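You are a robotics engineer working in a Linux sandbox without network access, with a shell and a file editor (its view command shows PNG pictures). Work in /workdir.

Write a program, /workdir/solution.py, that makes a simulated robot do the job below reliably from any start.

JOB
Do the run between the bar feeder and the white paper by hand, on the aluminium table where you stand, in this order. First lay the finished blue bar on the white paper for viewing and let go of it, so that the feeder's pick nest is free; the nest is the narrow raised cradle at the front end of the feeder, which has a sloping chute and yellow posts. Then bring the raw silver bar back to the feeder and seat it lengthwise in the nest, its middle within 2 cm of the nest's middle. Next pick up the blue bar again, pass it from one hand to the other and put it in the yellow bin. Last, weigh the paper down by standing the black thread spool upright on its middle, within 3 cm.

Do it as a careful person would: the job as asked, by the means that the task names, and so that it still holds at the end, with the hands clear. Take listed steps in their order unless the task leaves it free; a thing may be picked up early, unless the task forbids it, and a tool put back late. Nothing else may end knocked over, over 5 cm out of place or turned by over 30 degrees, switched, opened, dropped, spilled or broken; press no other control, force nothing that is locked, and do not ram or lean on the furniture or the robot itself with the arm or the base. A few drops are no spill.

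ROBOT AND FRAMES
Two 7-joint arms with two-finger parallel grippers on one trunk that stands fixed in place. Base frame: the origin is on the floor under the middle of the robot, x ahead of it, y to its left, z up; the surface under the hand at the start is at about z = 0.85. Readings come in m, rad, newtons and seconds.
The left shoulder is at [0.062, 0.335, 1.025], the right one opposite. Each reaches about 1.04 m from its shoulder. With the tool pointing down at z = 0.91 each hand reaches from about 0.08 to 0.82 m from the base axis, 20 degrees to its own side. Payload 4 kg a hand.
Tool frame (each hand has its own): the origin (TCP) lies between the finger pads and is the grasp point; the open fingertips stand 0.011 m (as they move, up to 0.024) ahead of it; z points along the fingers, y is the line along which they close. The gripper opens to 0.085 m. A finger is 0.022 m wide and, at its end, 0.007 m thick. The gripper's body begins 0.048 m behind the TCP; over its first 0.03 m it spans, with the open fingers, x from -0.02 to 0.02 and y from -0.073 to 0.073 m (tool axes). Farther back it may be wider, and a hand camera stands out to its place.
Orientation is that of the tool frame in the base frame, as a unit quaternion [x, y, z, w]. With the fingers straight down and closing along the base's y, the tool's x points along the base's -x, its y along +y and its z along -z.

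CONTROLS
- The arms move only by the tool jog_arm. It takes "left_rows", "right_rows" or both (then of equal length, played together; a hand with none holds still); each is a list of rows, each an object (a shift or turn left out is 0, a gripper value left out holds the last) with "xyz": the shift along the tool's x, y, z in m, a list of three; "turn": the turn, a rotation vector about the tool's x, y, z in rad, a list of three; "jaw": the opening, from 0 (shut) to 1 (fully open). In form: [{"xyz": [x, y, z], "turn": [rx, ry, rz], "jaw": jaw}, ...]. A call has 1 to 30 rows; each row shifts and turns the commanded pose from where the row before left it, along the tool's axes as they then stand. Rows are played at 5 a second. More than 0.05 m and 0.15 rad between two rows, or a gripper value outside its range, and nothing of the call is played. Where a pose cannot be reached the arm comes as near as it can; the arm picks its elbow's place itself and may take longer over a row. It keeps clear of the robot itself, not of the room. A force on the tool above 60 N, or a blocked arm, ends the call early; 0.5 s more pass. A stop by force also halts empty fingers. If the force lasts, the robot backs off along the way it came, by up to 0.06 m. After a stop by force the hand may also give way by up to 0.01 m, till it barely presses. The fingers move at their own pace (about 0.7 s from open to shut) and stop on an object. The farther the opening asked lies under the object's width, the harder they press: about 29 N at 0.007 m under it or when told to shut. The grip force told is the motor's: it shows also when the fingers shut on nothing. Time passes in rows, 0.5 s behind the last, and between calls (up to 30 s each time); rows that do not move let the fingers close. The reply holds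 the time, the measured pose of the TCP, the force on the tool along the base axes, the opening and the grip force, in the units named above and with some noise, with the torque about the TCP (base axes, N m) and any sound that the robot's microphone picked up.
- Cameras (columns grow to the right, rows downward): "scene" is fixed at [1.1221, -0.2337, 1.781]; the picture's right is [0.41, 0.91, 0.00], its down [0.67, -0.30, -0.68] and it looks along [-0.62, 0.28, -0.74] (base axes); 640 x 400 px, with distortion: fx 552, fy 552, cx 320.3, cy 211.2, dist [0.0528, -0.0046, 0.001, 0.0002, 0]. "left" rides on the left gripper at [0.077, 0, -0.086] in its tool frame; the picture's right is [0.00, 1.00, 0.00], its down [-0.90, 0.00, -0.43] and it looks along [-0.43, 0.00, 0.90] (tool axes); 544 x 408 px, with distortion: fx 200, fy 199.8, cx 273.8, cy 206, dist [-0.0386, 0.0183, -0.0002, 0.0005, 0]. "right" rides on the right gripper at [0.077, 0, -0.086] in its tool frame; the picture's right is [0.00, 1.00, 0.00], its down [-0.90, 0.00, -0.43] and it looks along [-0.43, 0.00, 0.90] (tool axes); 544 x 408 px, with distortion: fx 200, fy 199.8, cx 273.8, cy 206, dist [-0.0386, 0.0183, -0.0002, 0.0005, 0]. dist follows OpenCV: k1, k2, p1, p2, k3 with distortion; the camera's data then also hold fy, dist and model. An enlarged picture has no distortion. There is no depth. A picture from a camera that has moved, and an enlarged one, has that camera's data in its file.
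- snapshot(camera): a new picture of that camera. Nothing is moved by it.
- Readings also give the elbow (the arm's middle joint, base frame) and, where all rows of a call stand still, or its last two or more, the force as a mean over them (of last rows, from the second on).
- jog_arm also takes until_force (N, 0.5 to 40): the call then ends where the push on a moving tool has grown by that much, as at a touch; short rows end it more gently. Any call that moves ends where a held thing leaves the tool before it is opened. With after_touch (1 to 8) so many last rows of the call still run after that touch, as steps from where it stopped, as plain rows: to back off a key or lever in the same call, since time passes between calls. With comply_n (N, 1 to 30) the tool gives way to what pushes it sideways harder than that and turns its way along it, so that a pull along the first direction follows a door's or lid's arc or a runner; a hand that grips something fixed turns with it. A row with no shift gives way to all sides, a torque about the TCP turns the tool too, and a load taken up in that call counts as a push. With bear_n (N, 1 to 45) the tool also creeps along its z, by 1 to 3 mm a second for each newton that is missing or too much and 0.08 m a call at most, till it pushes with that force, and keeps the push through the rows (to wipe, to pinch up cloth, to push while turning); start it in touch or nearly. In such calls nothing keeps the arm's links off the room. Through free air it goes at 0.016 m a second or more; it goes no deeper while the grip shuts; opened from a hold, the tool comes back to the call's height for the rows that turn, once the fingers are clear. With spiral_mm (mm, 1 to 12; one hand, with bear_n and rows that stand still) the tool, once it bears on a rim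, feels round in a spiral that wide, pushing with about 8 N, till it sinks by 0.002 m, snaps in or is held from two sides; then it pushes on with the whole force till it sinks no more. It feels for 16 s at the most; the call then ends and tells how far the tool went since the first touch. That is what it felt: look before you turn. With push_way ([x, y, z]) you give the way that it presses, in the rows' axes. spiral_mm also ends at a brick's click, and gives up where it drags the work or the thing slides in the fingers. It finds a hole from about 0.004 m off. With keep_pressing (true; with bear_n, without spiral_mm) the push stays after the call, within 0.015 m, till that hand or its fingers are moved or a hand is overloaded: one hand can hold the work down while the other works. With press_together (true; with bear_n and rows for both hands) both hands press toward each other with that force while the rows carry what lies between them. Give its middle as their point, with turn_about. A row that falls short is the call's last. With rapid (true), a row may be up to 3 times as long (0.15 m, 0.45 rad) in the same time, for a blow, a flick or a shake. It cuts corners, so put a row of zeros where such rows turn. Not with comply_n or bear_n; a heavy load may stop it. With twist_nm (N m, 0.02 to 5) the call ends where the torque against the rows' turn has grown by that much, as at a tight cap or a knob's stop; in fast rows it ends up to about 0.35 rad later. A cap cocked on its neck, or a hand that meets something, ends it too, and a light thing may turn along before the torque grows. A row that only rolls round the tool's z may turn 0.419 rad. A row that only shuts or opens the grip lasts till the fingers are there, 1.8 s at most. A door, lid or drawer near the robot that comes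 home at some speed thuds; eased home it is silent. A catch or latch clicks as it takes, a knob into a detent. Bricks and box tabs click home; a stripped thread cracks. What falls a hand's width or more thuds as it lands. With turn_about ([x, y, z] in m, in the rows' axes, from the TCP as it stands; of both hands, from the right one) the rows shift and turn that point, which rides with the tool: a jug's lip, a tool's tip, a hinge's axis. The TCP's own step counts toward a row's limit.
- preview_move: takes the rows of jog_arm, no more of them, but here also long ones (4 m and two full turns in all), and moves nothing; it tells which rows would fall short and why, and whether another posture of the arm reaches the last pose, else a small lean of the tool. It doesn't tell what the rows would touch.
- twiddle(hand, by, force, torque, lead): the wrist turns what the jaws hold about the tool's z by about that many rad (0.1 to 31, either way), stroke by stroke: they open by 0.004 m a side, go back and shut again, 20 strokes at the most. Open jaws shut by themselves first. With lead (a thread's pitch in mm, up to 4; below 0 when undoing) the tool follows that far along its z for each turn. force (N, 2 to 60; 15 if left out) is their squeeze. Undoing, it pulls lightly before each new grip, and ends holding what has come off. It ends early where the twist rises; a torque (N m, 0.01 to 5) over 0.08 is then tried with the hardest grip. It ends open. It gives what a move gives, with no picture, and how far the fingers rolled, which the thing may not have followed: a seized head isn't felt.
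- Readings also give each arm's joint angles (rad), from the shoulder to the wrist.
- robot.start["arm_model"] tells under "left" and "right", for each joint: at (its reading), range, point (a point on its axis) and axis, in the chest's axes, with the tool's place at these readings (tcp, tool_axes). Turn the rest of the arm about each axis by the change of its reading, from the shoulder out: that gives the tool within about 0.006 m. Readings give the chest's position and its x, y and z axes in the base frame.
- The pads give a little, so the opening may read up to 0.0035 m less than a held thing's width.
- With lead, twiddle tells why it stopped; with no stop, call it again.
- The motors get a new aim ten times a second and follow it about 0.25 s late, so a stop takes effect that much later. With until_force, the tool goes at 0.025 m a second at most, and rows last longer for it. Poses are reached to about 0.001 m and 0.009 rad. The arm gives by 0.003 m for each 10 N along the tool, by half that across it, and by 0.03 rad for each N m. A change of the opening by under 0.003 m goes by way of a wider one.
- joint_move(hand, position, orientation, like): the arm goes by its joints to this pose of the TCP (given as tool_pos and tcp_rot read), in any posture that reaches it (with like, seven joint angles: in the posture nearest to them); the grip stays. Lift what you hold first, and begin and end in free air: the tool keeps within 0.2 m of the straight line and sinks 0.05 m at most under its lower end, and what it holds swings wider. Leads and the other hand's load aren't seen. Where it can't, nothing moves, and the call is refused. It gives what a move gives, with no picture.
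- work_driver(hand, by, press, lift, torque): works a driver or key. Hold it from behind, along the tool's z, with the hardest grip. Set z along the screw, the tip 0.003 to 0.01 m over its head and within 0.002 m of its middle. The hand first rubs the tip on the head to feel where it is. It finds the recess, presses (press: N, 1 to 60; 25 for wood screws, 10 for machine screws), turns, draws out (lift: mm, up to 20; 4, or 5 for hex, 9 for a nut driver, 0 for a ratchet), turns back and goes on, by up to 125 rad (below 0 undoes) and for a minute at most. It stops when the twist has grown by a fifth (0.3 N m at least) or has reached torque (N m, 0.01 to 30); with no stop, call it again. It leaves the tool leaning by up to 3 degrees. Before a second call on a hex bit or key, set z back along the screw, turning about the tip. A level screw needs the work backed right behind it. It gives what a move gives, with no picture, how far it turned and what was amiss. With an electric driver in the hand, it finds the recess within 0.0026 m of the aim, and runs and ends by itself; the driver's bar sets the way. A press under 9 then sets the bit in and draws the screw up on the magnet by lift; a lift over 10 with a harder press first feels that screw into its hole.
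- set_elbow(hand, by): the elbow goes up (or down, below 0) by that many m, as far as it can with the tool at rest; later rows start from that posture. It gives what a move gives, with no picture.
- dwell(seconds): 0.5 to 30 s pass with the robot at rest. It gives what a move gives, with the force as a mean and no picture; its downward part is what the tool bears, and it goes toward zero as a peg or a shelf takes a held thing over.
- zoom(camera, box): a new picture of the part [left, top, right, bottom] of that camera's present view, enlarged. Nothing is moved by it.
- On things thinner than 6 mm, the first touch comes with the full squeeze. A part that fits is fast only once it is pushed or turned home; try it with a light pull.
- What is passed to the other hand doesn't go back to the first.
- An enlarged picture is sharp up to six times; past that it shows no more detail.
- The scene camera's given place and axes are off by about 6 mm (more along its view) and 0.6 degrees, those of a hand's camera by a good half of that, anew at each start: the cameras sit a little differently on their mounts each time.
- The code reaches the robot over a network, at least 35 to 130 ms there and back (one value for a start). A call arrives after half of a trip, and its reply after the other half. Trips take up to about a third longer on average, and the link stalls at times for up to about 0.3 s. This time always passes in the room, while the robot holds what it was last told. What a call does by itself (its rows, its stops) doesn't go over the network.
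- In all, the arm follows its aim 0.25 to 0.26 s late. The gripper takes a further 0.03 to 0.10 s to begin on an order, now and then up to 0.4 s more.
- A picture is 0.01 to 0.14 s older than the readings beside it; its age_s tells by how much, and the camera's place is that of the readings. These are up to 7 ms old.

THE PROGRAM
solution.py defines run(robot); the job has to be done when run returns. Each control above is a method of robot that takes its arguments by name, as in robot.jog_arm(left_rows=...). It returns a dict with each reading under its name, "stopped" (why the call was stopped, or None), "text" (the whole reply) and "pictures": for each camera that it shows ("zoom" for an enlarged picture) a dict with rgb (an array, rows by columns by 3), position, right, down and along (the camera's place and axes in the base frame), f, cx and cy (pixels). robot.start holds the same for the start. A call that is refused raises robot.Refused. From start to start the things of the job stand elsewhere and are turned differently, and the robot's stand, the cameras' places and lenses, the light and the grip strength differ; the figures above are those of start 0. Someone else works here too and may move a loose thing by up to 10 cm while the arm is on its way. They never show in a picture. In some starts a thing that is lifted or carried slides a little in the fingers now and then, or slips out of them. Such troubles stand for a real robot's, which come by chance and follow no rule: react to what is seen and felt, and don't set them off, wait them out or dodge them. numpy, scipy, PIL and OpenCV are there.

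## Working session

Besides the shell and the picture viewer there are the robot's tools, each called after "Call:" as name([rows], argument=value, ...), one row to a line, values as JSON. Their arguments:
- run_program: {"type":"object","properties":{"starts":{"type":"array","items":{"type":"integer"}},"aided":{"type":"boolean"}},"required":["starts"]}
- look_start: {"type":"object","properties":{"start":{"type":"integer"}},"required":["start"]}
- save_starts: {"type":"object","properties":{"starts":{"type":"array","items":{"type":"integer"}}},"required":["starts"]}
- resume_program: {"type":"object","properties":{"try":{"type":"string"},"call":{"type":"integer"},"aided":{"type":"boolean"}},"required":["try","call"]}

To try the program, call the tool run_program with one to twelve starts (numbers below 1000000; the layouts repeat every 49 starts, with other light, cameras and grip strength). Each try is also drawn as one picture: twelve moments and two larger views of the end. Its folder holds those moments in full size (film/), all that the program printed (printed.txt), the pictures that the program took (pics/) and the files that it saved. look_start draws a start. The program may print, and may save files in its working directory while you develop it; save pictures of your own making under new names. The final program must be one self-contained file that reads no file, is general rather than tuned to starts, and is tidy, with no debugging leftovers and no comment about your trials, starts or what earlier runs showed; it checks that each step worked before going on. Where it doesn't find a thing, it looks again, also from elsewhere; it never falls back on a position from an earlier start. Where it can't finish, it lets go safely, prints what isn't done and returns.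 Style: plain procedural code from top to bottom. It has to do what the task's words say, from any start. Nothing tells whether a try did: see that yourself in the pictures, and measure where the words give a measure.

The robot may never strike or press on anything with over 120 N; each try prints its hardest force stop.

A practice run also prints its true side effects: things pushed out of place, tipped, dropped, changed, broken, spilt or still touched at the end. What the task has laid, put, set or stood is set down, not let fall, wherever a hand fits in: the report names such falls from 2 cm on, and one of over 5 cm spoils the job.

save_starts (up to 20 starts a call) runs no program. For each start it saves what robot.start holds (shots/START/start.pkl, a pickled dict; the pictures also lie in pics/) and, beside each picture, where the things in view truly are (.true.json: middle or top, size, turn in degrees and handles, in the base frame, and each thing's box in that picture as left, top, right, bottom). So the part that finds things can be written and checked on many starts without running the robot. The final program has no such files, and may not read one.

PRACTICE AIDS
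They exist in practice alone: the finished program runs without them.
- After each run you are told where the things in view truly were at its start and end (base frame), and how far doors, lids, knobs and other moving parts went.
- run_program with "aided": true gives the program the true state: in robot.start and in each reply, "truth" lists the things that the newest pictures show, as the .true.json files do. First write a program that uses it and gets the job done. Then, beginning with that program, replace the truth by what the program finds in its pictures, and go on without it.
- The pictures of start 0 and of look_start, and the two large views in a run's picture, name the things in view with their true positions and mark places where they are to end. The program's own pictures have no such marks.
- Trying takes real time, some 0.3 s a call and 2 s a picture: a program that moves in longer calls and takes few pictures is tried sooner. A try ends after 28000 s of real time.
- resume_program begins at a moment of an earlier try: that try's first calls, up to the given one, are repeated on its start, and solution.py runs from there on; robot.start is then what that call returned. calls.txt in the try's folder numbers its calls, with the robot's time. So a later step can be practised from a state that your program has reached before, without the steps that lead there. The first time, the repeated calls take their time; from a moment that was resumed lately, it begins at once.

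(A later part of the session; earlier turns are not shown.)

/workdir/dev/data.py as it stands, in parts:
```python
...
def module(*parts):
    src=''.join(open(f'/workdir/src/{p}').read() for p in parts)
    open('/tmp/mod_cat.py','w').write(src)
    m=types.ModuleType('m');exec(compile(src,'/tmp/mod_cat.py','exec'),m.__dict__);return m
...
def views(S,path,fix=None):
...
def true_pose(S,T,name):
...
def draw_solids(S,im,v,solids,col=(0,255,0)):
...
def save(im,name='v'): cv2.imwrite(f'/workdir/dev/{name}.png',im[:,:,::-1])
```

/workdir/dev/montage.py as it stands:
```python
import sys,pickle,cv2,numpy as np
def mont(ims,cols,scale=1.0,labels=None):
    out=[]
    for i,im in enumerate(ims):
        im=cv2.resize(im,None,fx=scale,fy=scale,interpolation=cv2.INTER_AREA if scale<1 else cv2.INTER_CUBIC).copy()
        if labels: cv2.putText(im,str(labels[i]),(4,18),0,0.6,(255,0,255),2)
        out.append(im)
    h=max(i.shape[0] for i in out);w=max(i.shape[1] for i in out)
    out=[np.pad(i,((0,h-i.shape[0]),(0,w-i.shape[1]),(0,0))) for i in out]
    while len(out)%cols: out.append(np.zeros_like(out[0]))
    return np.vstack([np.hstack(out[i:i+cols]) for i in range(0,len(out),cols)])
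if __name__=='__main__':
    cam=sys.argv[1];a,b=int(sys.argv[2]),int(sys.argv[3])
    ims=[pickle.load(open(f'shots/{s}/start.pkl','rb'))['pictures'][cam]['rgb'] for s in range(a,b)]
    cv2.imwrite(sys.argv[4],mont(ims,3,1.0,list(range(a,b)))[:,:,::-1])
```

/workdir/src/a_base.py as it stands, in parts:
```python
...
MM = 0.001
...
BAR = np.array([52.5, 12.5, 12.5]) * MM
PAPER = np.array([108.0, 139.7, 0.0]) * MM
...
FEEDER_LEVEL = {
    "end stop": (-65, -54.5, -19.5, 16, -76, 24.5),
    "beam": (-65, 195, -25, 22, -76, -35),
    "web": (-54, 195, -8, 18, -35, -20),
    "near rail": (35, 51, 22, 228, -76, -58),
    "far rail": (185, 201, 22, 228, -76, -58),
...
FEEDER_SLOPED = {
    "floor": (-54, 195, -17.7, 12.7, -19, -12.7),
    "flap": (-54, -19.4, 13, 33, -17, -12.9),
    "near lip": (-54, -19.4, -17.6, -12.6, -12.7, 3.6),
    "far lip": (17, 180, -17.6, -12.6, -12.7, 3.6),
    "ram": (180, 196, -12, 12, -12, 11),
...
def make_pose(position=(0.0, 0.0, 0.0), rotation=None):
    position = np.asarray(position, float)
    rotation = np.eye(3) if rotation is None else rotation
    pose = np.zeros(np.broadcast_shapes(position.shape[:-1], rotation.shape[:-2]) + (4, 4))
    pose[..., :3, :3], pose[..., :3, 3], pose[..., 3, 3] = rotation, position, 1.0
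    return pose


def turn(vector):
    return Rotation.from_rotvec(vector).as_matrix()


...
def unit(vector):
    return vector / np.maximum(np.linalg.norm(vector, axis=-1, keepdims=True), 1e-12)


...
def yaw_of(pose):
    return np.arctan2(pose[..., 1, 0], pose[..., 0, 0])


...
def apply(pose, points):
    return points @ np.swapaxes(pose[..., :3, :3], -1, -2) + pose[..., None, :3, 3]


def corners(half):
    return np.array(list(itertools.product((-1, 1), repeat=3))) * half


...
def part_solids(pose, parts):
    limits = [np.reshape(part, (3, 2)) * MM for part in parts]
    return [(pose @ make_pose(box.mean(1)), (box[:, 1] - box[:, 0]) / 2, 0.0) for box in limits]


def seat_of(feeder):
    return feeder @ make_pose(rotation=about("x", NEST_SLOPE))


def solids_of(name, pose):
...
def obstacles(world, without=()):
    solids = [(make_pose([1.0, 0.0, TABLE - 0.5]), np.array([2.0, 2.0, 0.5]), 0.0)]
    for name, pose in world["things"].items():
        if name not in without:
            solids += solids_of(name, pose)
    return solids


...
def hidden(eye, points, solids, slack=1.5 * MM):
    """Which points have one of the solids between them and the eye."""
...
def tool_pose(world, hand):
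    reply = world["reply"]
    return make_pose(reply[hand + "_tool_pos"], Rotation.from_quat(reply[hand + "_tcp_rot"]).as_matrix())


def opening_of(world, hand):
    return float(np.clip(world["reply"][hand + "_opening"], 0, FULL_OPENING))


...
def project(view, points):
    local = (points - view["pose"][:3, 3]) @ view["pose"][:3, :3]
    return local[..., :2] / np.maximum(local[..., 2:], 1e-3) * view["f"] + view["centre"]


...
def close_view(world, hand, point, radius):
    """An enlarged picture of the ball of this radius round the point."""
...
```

View /workdir/dev/v.png

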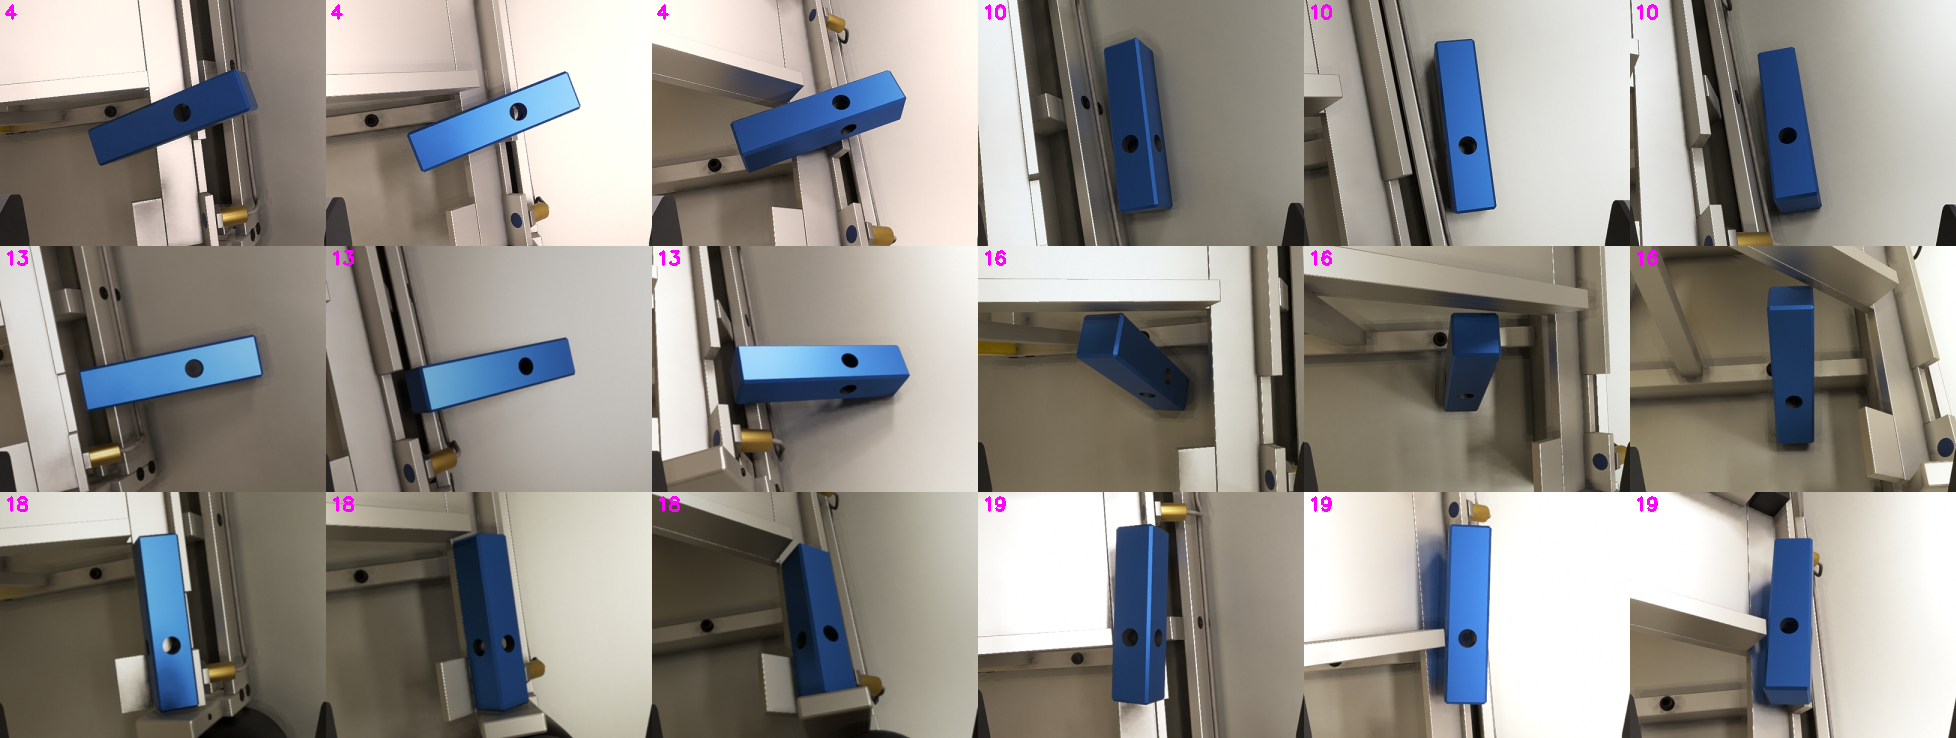

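View /workdir/dev/v2.png

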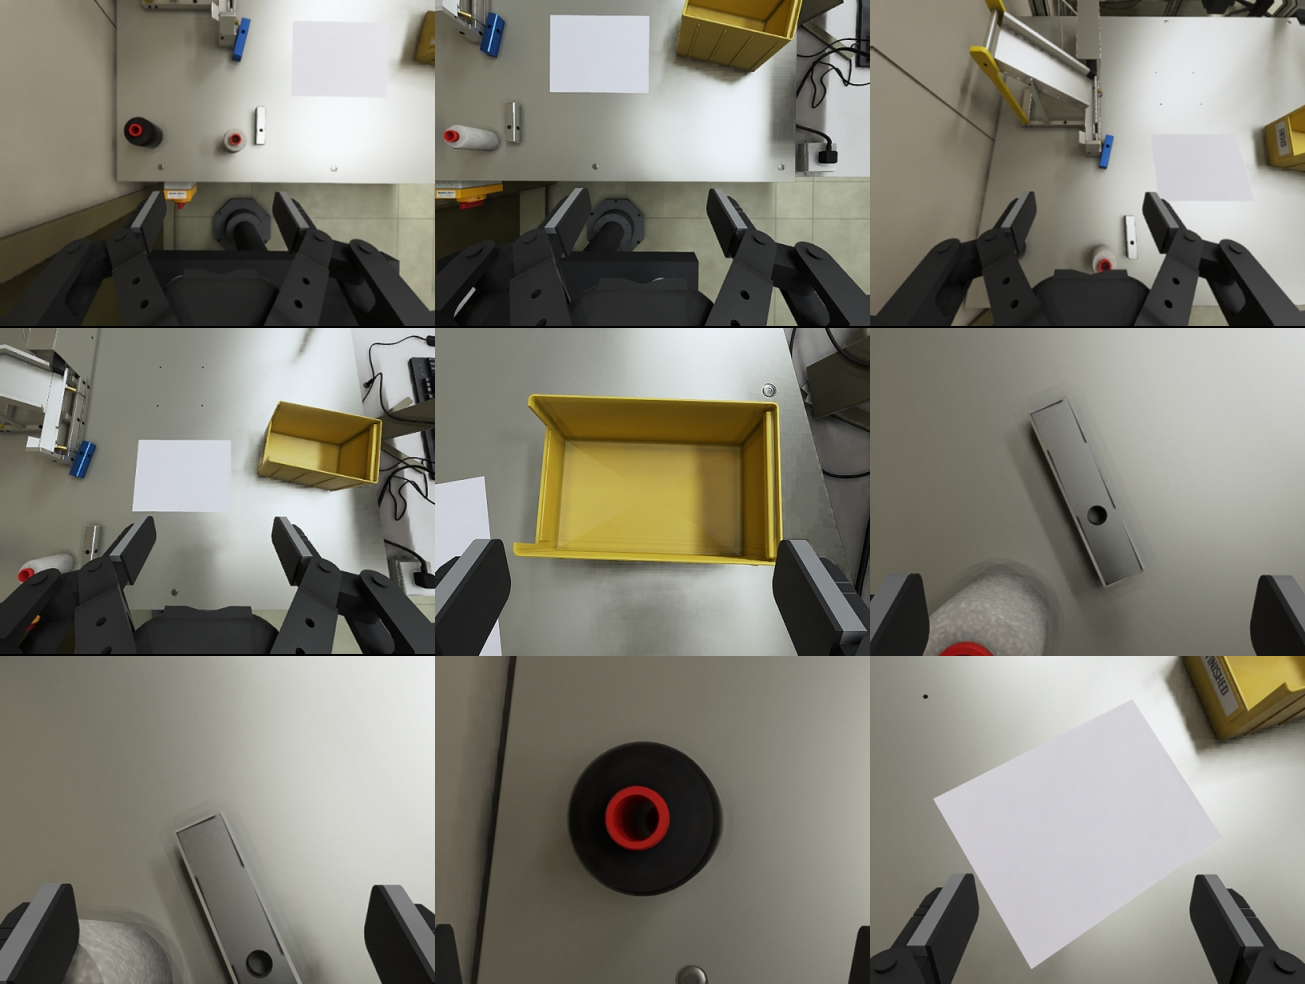

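```bash
cd /workdir; cat > src/b_fit.py <<'E'


# ---------------------------------------------------------------- fitting shapes to pictures

def colour_mask(view, colour):
    """Where the picture has this colour, as 0 or 1."""
    if colour not in view["maps"]:
        smooth = cv2.GaussianBlur(view["rgb"], (0, 0), 0.7)
        hue, strength, light = cv2.split(cv2.cvtColor(smooth, cv2.COLOR_RGB2HSV))
        mask = {"blue": (hue > 94) & (hue < 120) & (strength > 95) & (light > 25),
                "yellow": (hue > 16) & (hue < 34) & (strength > 140) & (light > 50),
                "red": ((hue < 7) | (hue > 172)) & (strength > 125) & (light > 60),
                "black": (light < 62) & ((strength < 110) | (light < 25))}[colour]
        view["maps"][colour] = (mask & (view["free"] > 0)).astype(np.float32)
    return view["maps"][colour]


def edge_field(rgb, free):
    """Edge direction as (cos, sin) of the doubled angle, near 1 long on any clear edge whatever its contrast."""
    smooth = cv2.GaussianBlur(rgb.astype(np.float32), (0, 0), 0.9)
    across, down = cv2.Sobel(smooth, -1, 1, 0, scale=0.125), cv2.Sobel(smooth, -1, 0, 1, scale=0.125)
    field = np.dstack([(across ** 2 - down ** 2).mean(2), 2 * (across * down).mean(2)])
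    power = np.linalg.norm(field, axis=2)
    noise = 12 * np.median(power[free > 0]) + 0.5 if free.any() else 1.0
    level = 0.5 * (cv2.dilate(power, np.ones((5, 5), np.uint8)) + power) + noise
    return (field * (free / level)[..., None]).astype(np.float32)


def edge_map(view, blur):
    """The view's edge field, spread over about 2 ** blur pixels."""
    if ("edges", blur) not in view["maps"]:
        view["maps"]["edges", blur] = (cv2.GaussianBlur(edge_map(view, 0), (0, 0), 2 ** (blur - 1)) if blur
                                       else edge_field(view["rgb"], view["free"]))
    return view["maps"]["edges", blur]


def read_map(view, image, points):
    """The image's values where the points, an array of (poses, samples, 3), fall in the view; 0 outside."""
    pixels = np.clip(project(view, points), -9, 9999).astype(np.float32)
    return np.concatenate([cv2.remap(image, pixels[first:first + 30000], None, cv2.INTER_LINEAR)
                           for first in range(0, len(pixels), 30000)])


def box_edges(half, centre=np.eye(4)):
    points = apply(centre, corners(half))
    return [(points[i], points[j]) for i, j in itertools.combinations(range(8), 2) if i ^ j in (1, 2, 4)]


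def edge_samples(segments, spacing):
    """Points along the segments, and the direction of the edge at each."""
    points, directions = [], []
    for first, last in segments:
        count = int(np.clip(round(np.linalg.norm(last - first) / spacing), 1, 24))
        points += [first + (last - first) * (index + 0.5) / count for index in range(count)]
        directions += [unit(last - first)] * count
    return np.array(points), np.array(directions)


def outline_of(name):
    if name == "feeder":
        level = [FEEDER_LEVEL[part] for part in ("end stop", "near rail", "near post", "cover")]
        solids = part_solids(np.eye(4), level) + part_solids(seat_of(np.eye(4)), FEEDER_SLOPED.values())
        return edge_samples([edge for pose, half, _ in solids for edge in box_edges(half, pose)], 7 * MM)
    if name == "paper":
        points = corners(PAPER)[[0, 2, 6, 4]]
        return edge_samples(zip(points, np.roll(points, 1, 0)), 10 * MM)
    if name == "bin":
        return edge_samples(box_edges(np.array([116.5, 74, 62.5]) * MM, make_pose([0, 0, 62.5 * MM])), 10 * MM)
    return edge_samples(box_edges(BAR - 0.3 * MM), 4 * MM)


def edge_score(views, outline, pose, solids, trials, blur=0.0):
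    """For each trial pose near this pose, the mean agreement of the outline's visible part with the edges."""
    points, directions = outline
    total, count = np.zeros(len(trials)), 0
    for view in views:
        eye, placed = view["pose"][:3, 3], apply(pose, points)
        seen = (read_map(view, view["free"], placed[None])[0] > 0) & ~hidden(eye, placed, solids)
        if seen.sum() < 8:
            continue
        way = unit(project(view, apply(pose, points + directions * MM)[seen]) - project(view, placed[seen]))
        normal = np.column_stack([way[:, 1] ** 2 - way[:, 0] ** 2, -2 * way[:, 0] * way[:, 1]])
        spread = blur * view["f"] / np.linalg.norm(placed[seen].mean(0) - eye)
        field = edge_map(view, int(np.clip(round(np.log2(max(2 * spread, 1))), 0, 5)))
        total += np.sum(read_map(view, field, apply(trials, points[seen])) * normal, (1, 2))
        count += seen.sum()
    return total / max(count, 30)


def fit_edges(views, outline, pose, solids_at, doubt, rounds=14):
    """The pose near this one that best meets the edges, and its score.

    The doubt is how far to search, along and about the pose's own axes; a zero holds that freedom.
    """
    random = np.random.default_rng(0)
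    doubt = np.array(doubt, float)
    spread = np.diag(doubt ** 2)
    for _ in range(rounds):
        steps = random.multivariate_normal(np.zeros(6), spread, 240) * (doubt > 0)
        steps[0] = 0
        trials = pose @ make_pose(steps[:, :3], turn(steps[:, 3:]))
        blur = 0.3 * np.sqrt(np.trace(spread[:3, :3]) / np.count_nonzero(doubt[:3]))
        best = steps[np.argsort(-edge_score(views, outline, pose, solids_at(pose), trials, blur))[:16]]
        pose = pose @ make_pose(best[:, :3].mean(0), turn(best[:, 3:].mean(0)))
        spread = 0.3 * spread + 0.8 * np.cov(best.T)
    return pose, edge_score(views, outline, pose, solids_at(pose), pose[None])[0]


def fit_thing(world, name, views, pose, doubt):
    others = obstacles(world, without=[name])[1:]
    own = (lambda at: []) if name == "bin" else (lambda at: solids_of(name, at))
    return fit_edges(views, outline_of(name), pose, lambda at: others + own(at), doubt)


def on_table(shift, yaw):
    return [shift, shift, 0, 0, 0, yaw]


def calibrate_mount(world, hand):
    """Correct the hand camera's place from where it sees the pads of the open fingers."""
    tool = tool_pose(world, hand)
    view = close_view(world, hand, apply(tool, np.array([[0, 0, -0.01]]))[0], 0.055)
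    inner, outer, front, tip, root = opening_of(world, hand) / 2, opening_of(world, hand) / 2 + 7.5 * MM, 11 * MM, 11 * MM, -26.5 * MM
    lines = [((front, inner, root), (front, inner, tip - 4 * MM)), ((front, outer, root), (front, outer, tip - 4 * MM)),
             ((-front, inner, root), (-front, inner, tip - 4 * MM)), ((-7 * MM, inner, tip), (7 * MM, inner, tip)),
             ((front, inner, root), (front, outer, root)), ((front, inner, root), (-front, inner, root))]
    segments = [apply(np.linalg.inv(view["pose"]) @ tool, np.array(line) * [1, side, 1])
                for line in lines for side in (-1, 1)]
    view["free"] = np.ones_like(view["free"])
    seen, score = fit_edges([view], edge_samples(segments, 1.5 * MM), view["pose"], lambda at: [],
                            [3 * MM, 3 * MM, 3 * MM, 0, 0, 0.006], rounds=20)
    if score > 0.3:
        world["mount fix"][hand] = world["mount fix"][hand] @ np.linalg.inv(seen) @ view["pose"]
    return score
E
cd dev; python3 - <<'E'
from data import *
S=module('a_base.py','b_fit.py')
w,V=views(S,f'/workdir/runs/006_start4')
F=S.true_pose(S,V[0]['truth'],'feeder') if 0 else true_pose(S,V[0]['truth'],'feeder')
ims=[]
for v in [v for v in V if v['tag']=='feeder']+[V[5]]:
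    P,sc=S.fit_thing(w,'feeder',[v],F,[.004,.004,.004,0,0,.01]);print(np.round((P-F)[:3,3]*1000,1),S.yaw_of(P),sc)
    ims.append(draw_solids(S,v['rgb'].copy(),v,S.solids_of('feeder',P)))
ims[2]=cv2.resize(ims[2][:250,60:392],(544,410))
v=[v for v in V if v['tag']=='feeder'][0]
ims.append(np.dstack([np.clip(np.linalg.norm(S.edge_map(v,0),axis=2)*255,0,255).astype(np.uint8)]*3))
save(mont(ims,2,1.4))
E
```

```text
[ 0.6 -3.5 -0.4] 0.004725466470254695 0.4576297692469271
[ 2.  -3.7 -0.6] 0.002157583615811296 0.4176245247531463
[ 2.6 -3.1 -2.1] 0.0028694728774912785 0.39796582263174446
```

View /workdir/dev/v.png

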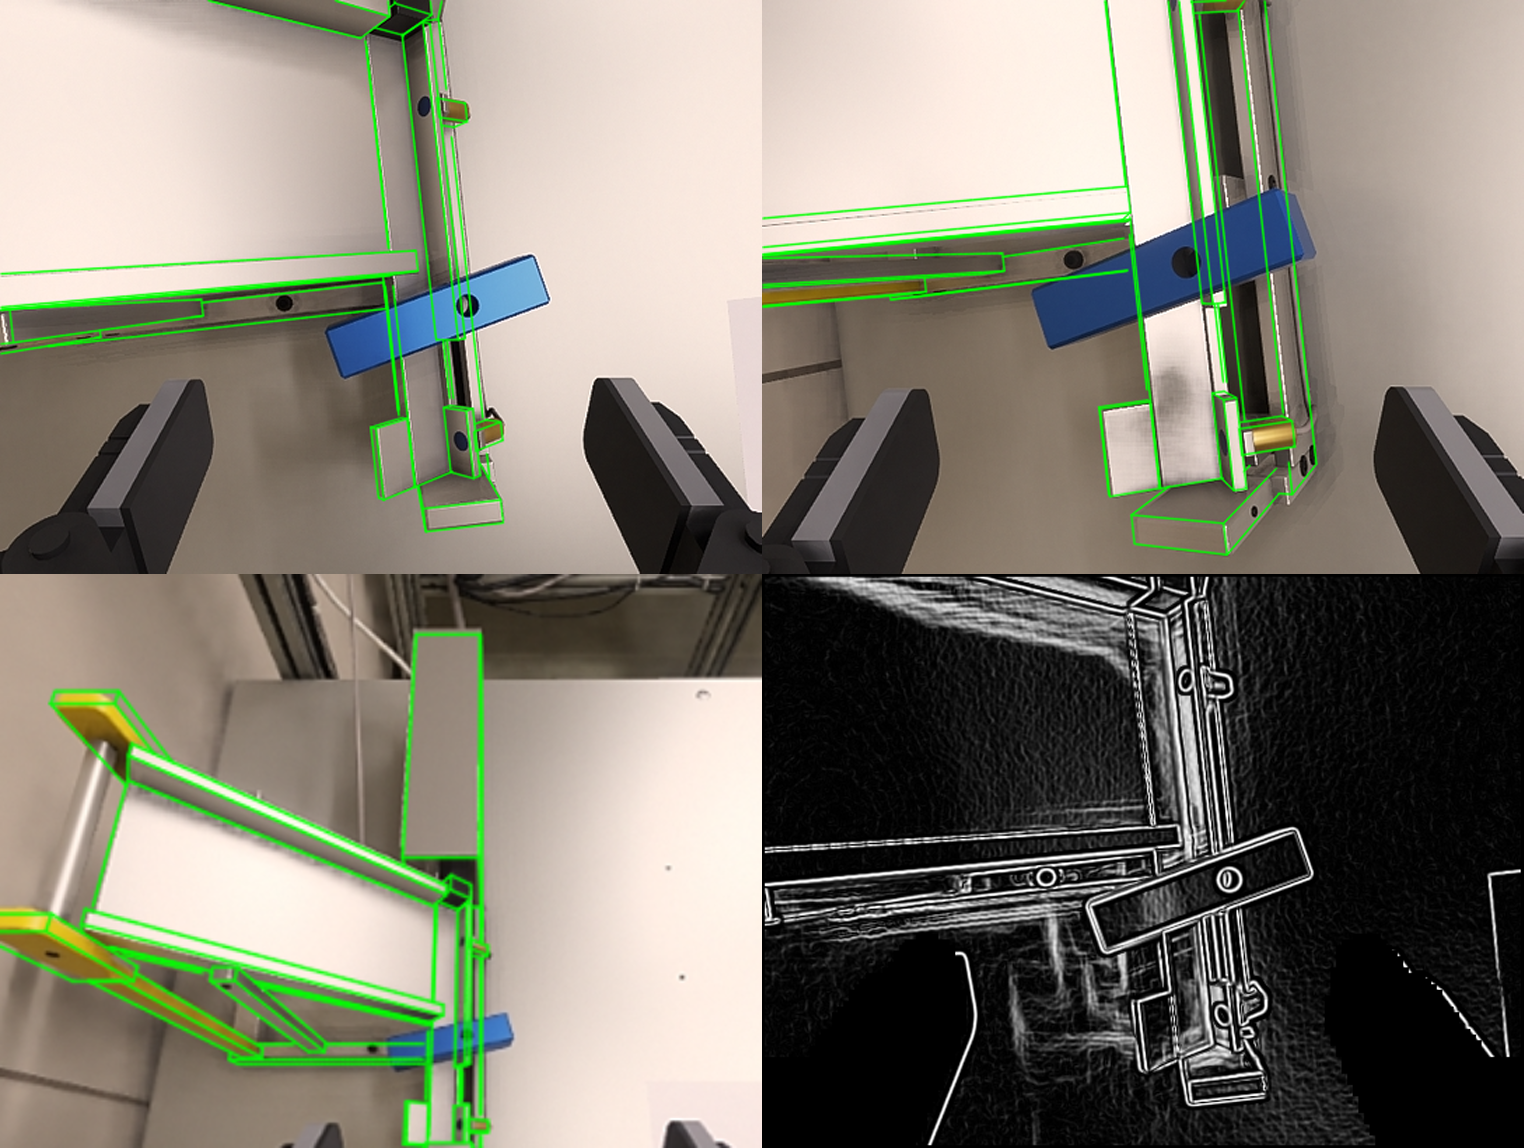

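```bash
cd /workdir; python3 - <<'E'
s=open('src/b_fit.py').read()
i=s.index('def calibrate_mount')
s=s[:i]+'''def mount_error(view, tool, opening):
    """How the hand camera really sits, from where it sees the pads of the open fingers, and the fit's score."""
    inner, outer, tip, root = opening / 2 / MM, opening / 2 / MM + 7.5, 11, -26.5
    lines = [((11, inner, root), (11, inner, tip - 4)), ((11, outer, root), (11, outer, tip - 4)),
             ((-11, inner, root), (-11, inner, tip - 4)), ((-7, inner, tip), (7, inner, tip)),
             ((11, inner, root), (11, outer, root))]
    segments = [apply(np.linalg.inv(view["pose"]) @ tool, np.array(line) * [MM, side * MM, MM])
                for line in lines for side in (-1, 1)]
    whole = dict(view, free=np.ones_like(view["free"]), maps={})
    seen, score = fit_edges([whole], edge_samples(segments, 1.5 * MM), view["pose"], lambda at: [],
                            [3 * MM, 3 * MM, 3 * MM, 0, 0, 0.006], rounds=20)
    return np.linalg.inv(seen) @ view["pose"], score
'''
open('src/b_fit.py','w').write(s)
E
cd dev; cat > t_cal.py <<'E'
from data import *
import time
S=module('a_base.py','b_fit.py')
np.set_printoptions(suppress=True,linewidth=200)
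ims=[]
for s in (4,10,13,15,16,18,19,24,2,3,12,17):
    w,V=views(S,f'/workdir/runs/006_start{s}')
    F=true_pose(S,V[0]['truth'],'feeder')
    FV=[v for v in V if v['tag']=='feeder']
    E=[]
    for v in (FV[0],[v for v in V if v['tag']=='paper'][0]):
        w['reply']=v['reply'];e,sc=S.mount_error(v,S.tool_pose(w,'left'),S.opening_of(w,'left'));E.append((e,sc))
    e=E[0][0]
    out=[]
    for fix in (np.eye(4),e):
        VV=[dict(v,pose=v['pose']@fix) for v in FV]
        P,sc=S.fit_thing(w,'feeder',VV,F,[.004,.004,.004,0,0,.01]);out.append((np.round((P-F)[:3,3]*1000,1),round(S.yaw_of(P),3),round(sc,2)))
    print(s,*[f"{np.round(e[:3,3]*1000,1)} {S.yaw_of(e):.3f} {sc:.2f} |" for e,sc in E],*out[0],'->',*out[1])
E
python3 t_cal.py
```

```text
4 [-3.1 -0.4 -1.1] 0.004 0.57 | [-3.5 -0.4 -1.3] 0.003 0.50 | [ 0.5 -3.5 -1.2] 0.004 0.39 -> [ 0.9 -0.2 -1.7] 0.003 0.4
10 [ 1.5 -2.6 -1.6] 0.001 0.50 | [ 0.9 -2.2 -1.7] 0.001 0.52 | [-1.5  2.3 -0.8] 0.005 0.41 -> [ 0.4  0.5 -0.4] 0.0 0.42
13 [-1.6 -0.8  6.8] -0.005 0.47 | [-1.8 -1.2  6.8] -0.005 0.50 | [-1.7 -3.8  2.9] -0.006 0.44 -> [-0.3 -0.4 -0.3] 0.001 0.48
15 [ 0.6 -1.  -0.4] 0.003 0.52 | [ 0.1 -1.1 -0.3] 0.003 0.46 | [-2.3  0.4 -0.7] -0.001 0.49 -> [-1.3  0.1 -0.8] -0.005 0.5
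16 [-1.3 -0.4  0.9] 0.006 0.51 | [-1.4  0.3  0.5] 0.006 0.49 | [-1.3 -1.  -0.2] 0.005 0.45 -> [-0.9  0.6 -0.3] -0.001 0.47
18 [ 1.6 -3.3  1.7] 0.017 0.45 | [ 1.5 -4.   1.8] 0.016 0.45 | [-3.4  1.9  0.4] 0.005 0.44 -> [-0.5  1.2 -1.1] -0.015 0.44
19 [-1.   0.6  3.3] 0.001 0.56 | [-0.6  1.   3.2] 0.005 0.48 | [ 0.7 -1.3  0.2] 0.003 0.41 -> [ 0.3  0.2 -0.8] 0.005 0.43
24 [-3.1 -3.5  2.2] 0.000 0.44 | [-3.4 -4.4  1.8] 0.009 0.47 | [-3.8 -3.8 -1.4] 0.002 0.44 -> [-0.1 -0.2 -1.3] 0.003 0.44
2 [ 1.7  1.5 -1. ] 0.006 0.48 | [ 0.6  2.  -1. ] -0.004 0.47 | [ 2.8  1.9 -0.5] -0.002 0.49 -> [ 0.8  0.6 -1. ] -0.009 0.49
3 [-0.1 -1.6 -4.7] -0.003 0.48 | [-0.5 -1.2 -4.3] -0.002 0.49 | [-0.1  1.3 -2.7] 0.001 0.37 -> [ 0.7  0.7 -0.8] -0.001 0.43
12 [-2.2 -1.3 -2.6] 0.003 0.56 | [-2.1 -1.  -2.9] 0.004 0.49 | [-0.7 -2.2 -1.8] 0.007 0.42 -> [ 0.4 -0.  -1.3] 0.002 0.44
17 [ 1.6 -2.4 -3.2] 0.004 0.47 | [ 1.2 -3.1 -3.1] 0.002 0.47 | [0.7 1.6 0.3] 0.004 0.38 -> [-0.1 -0.3 -0.2] -0.002 0.39
```

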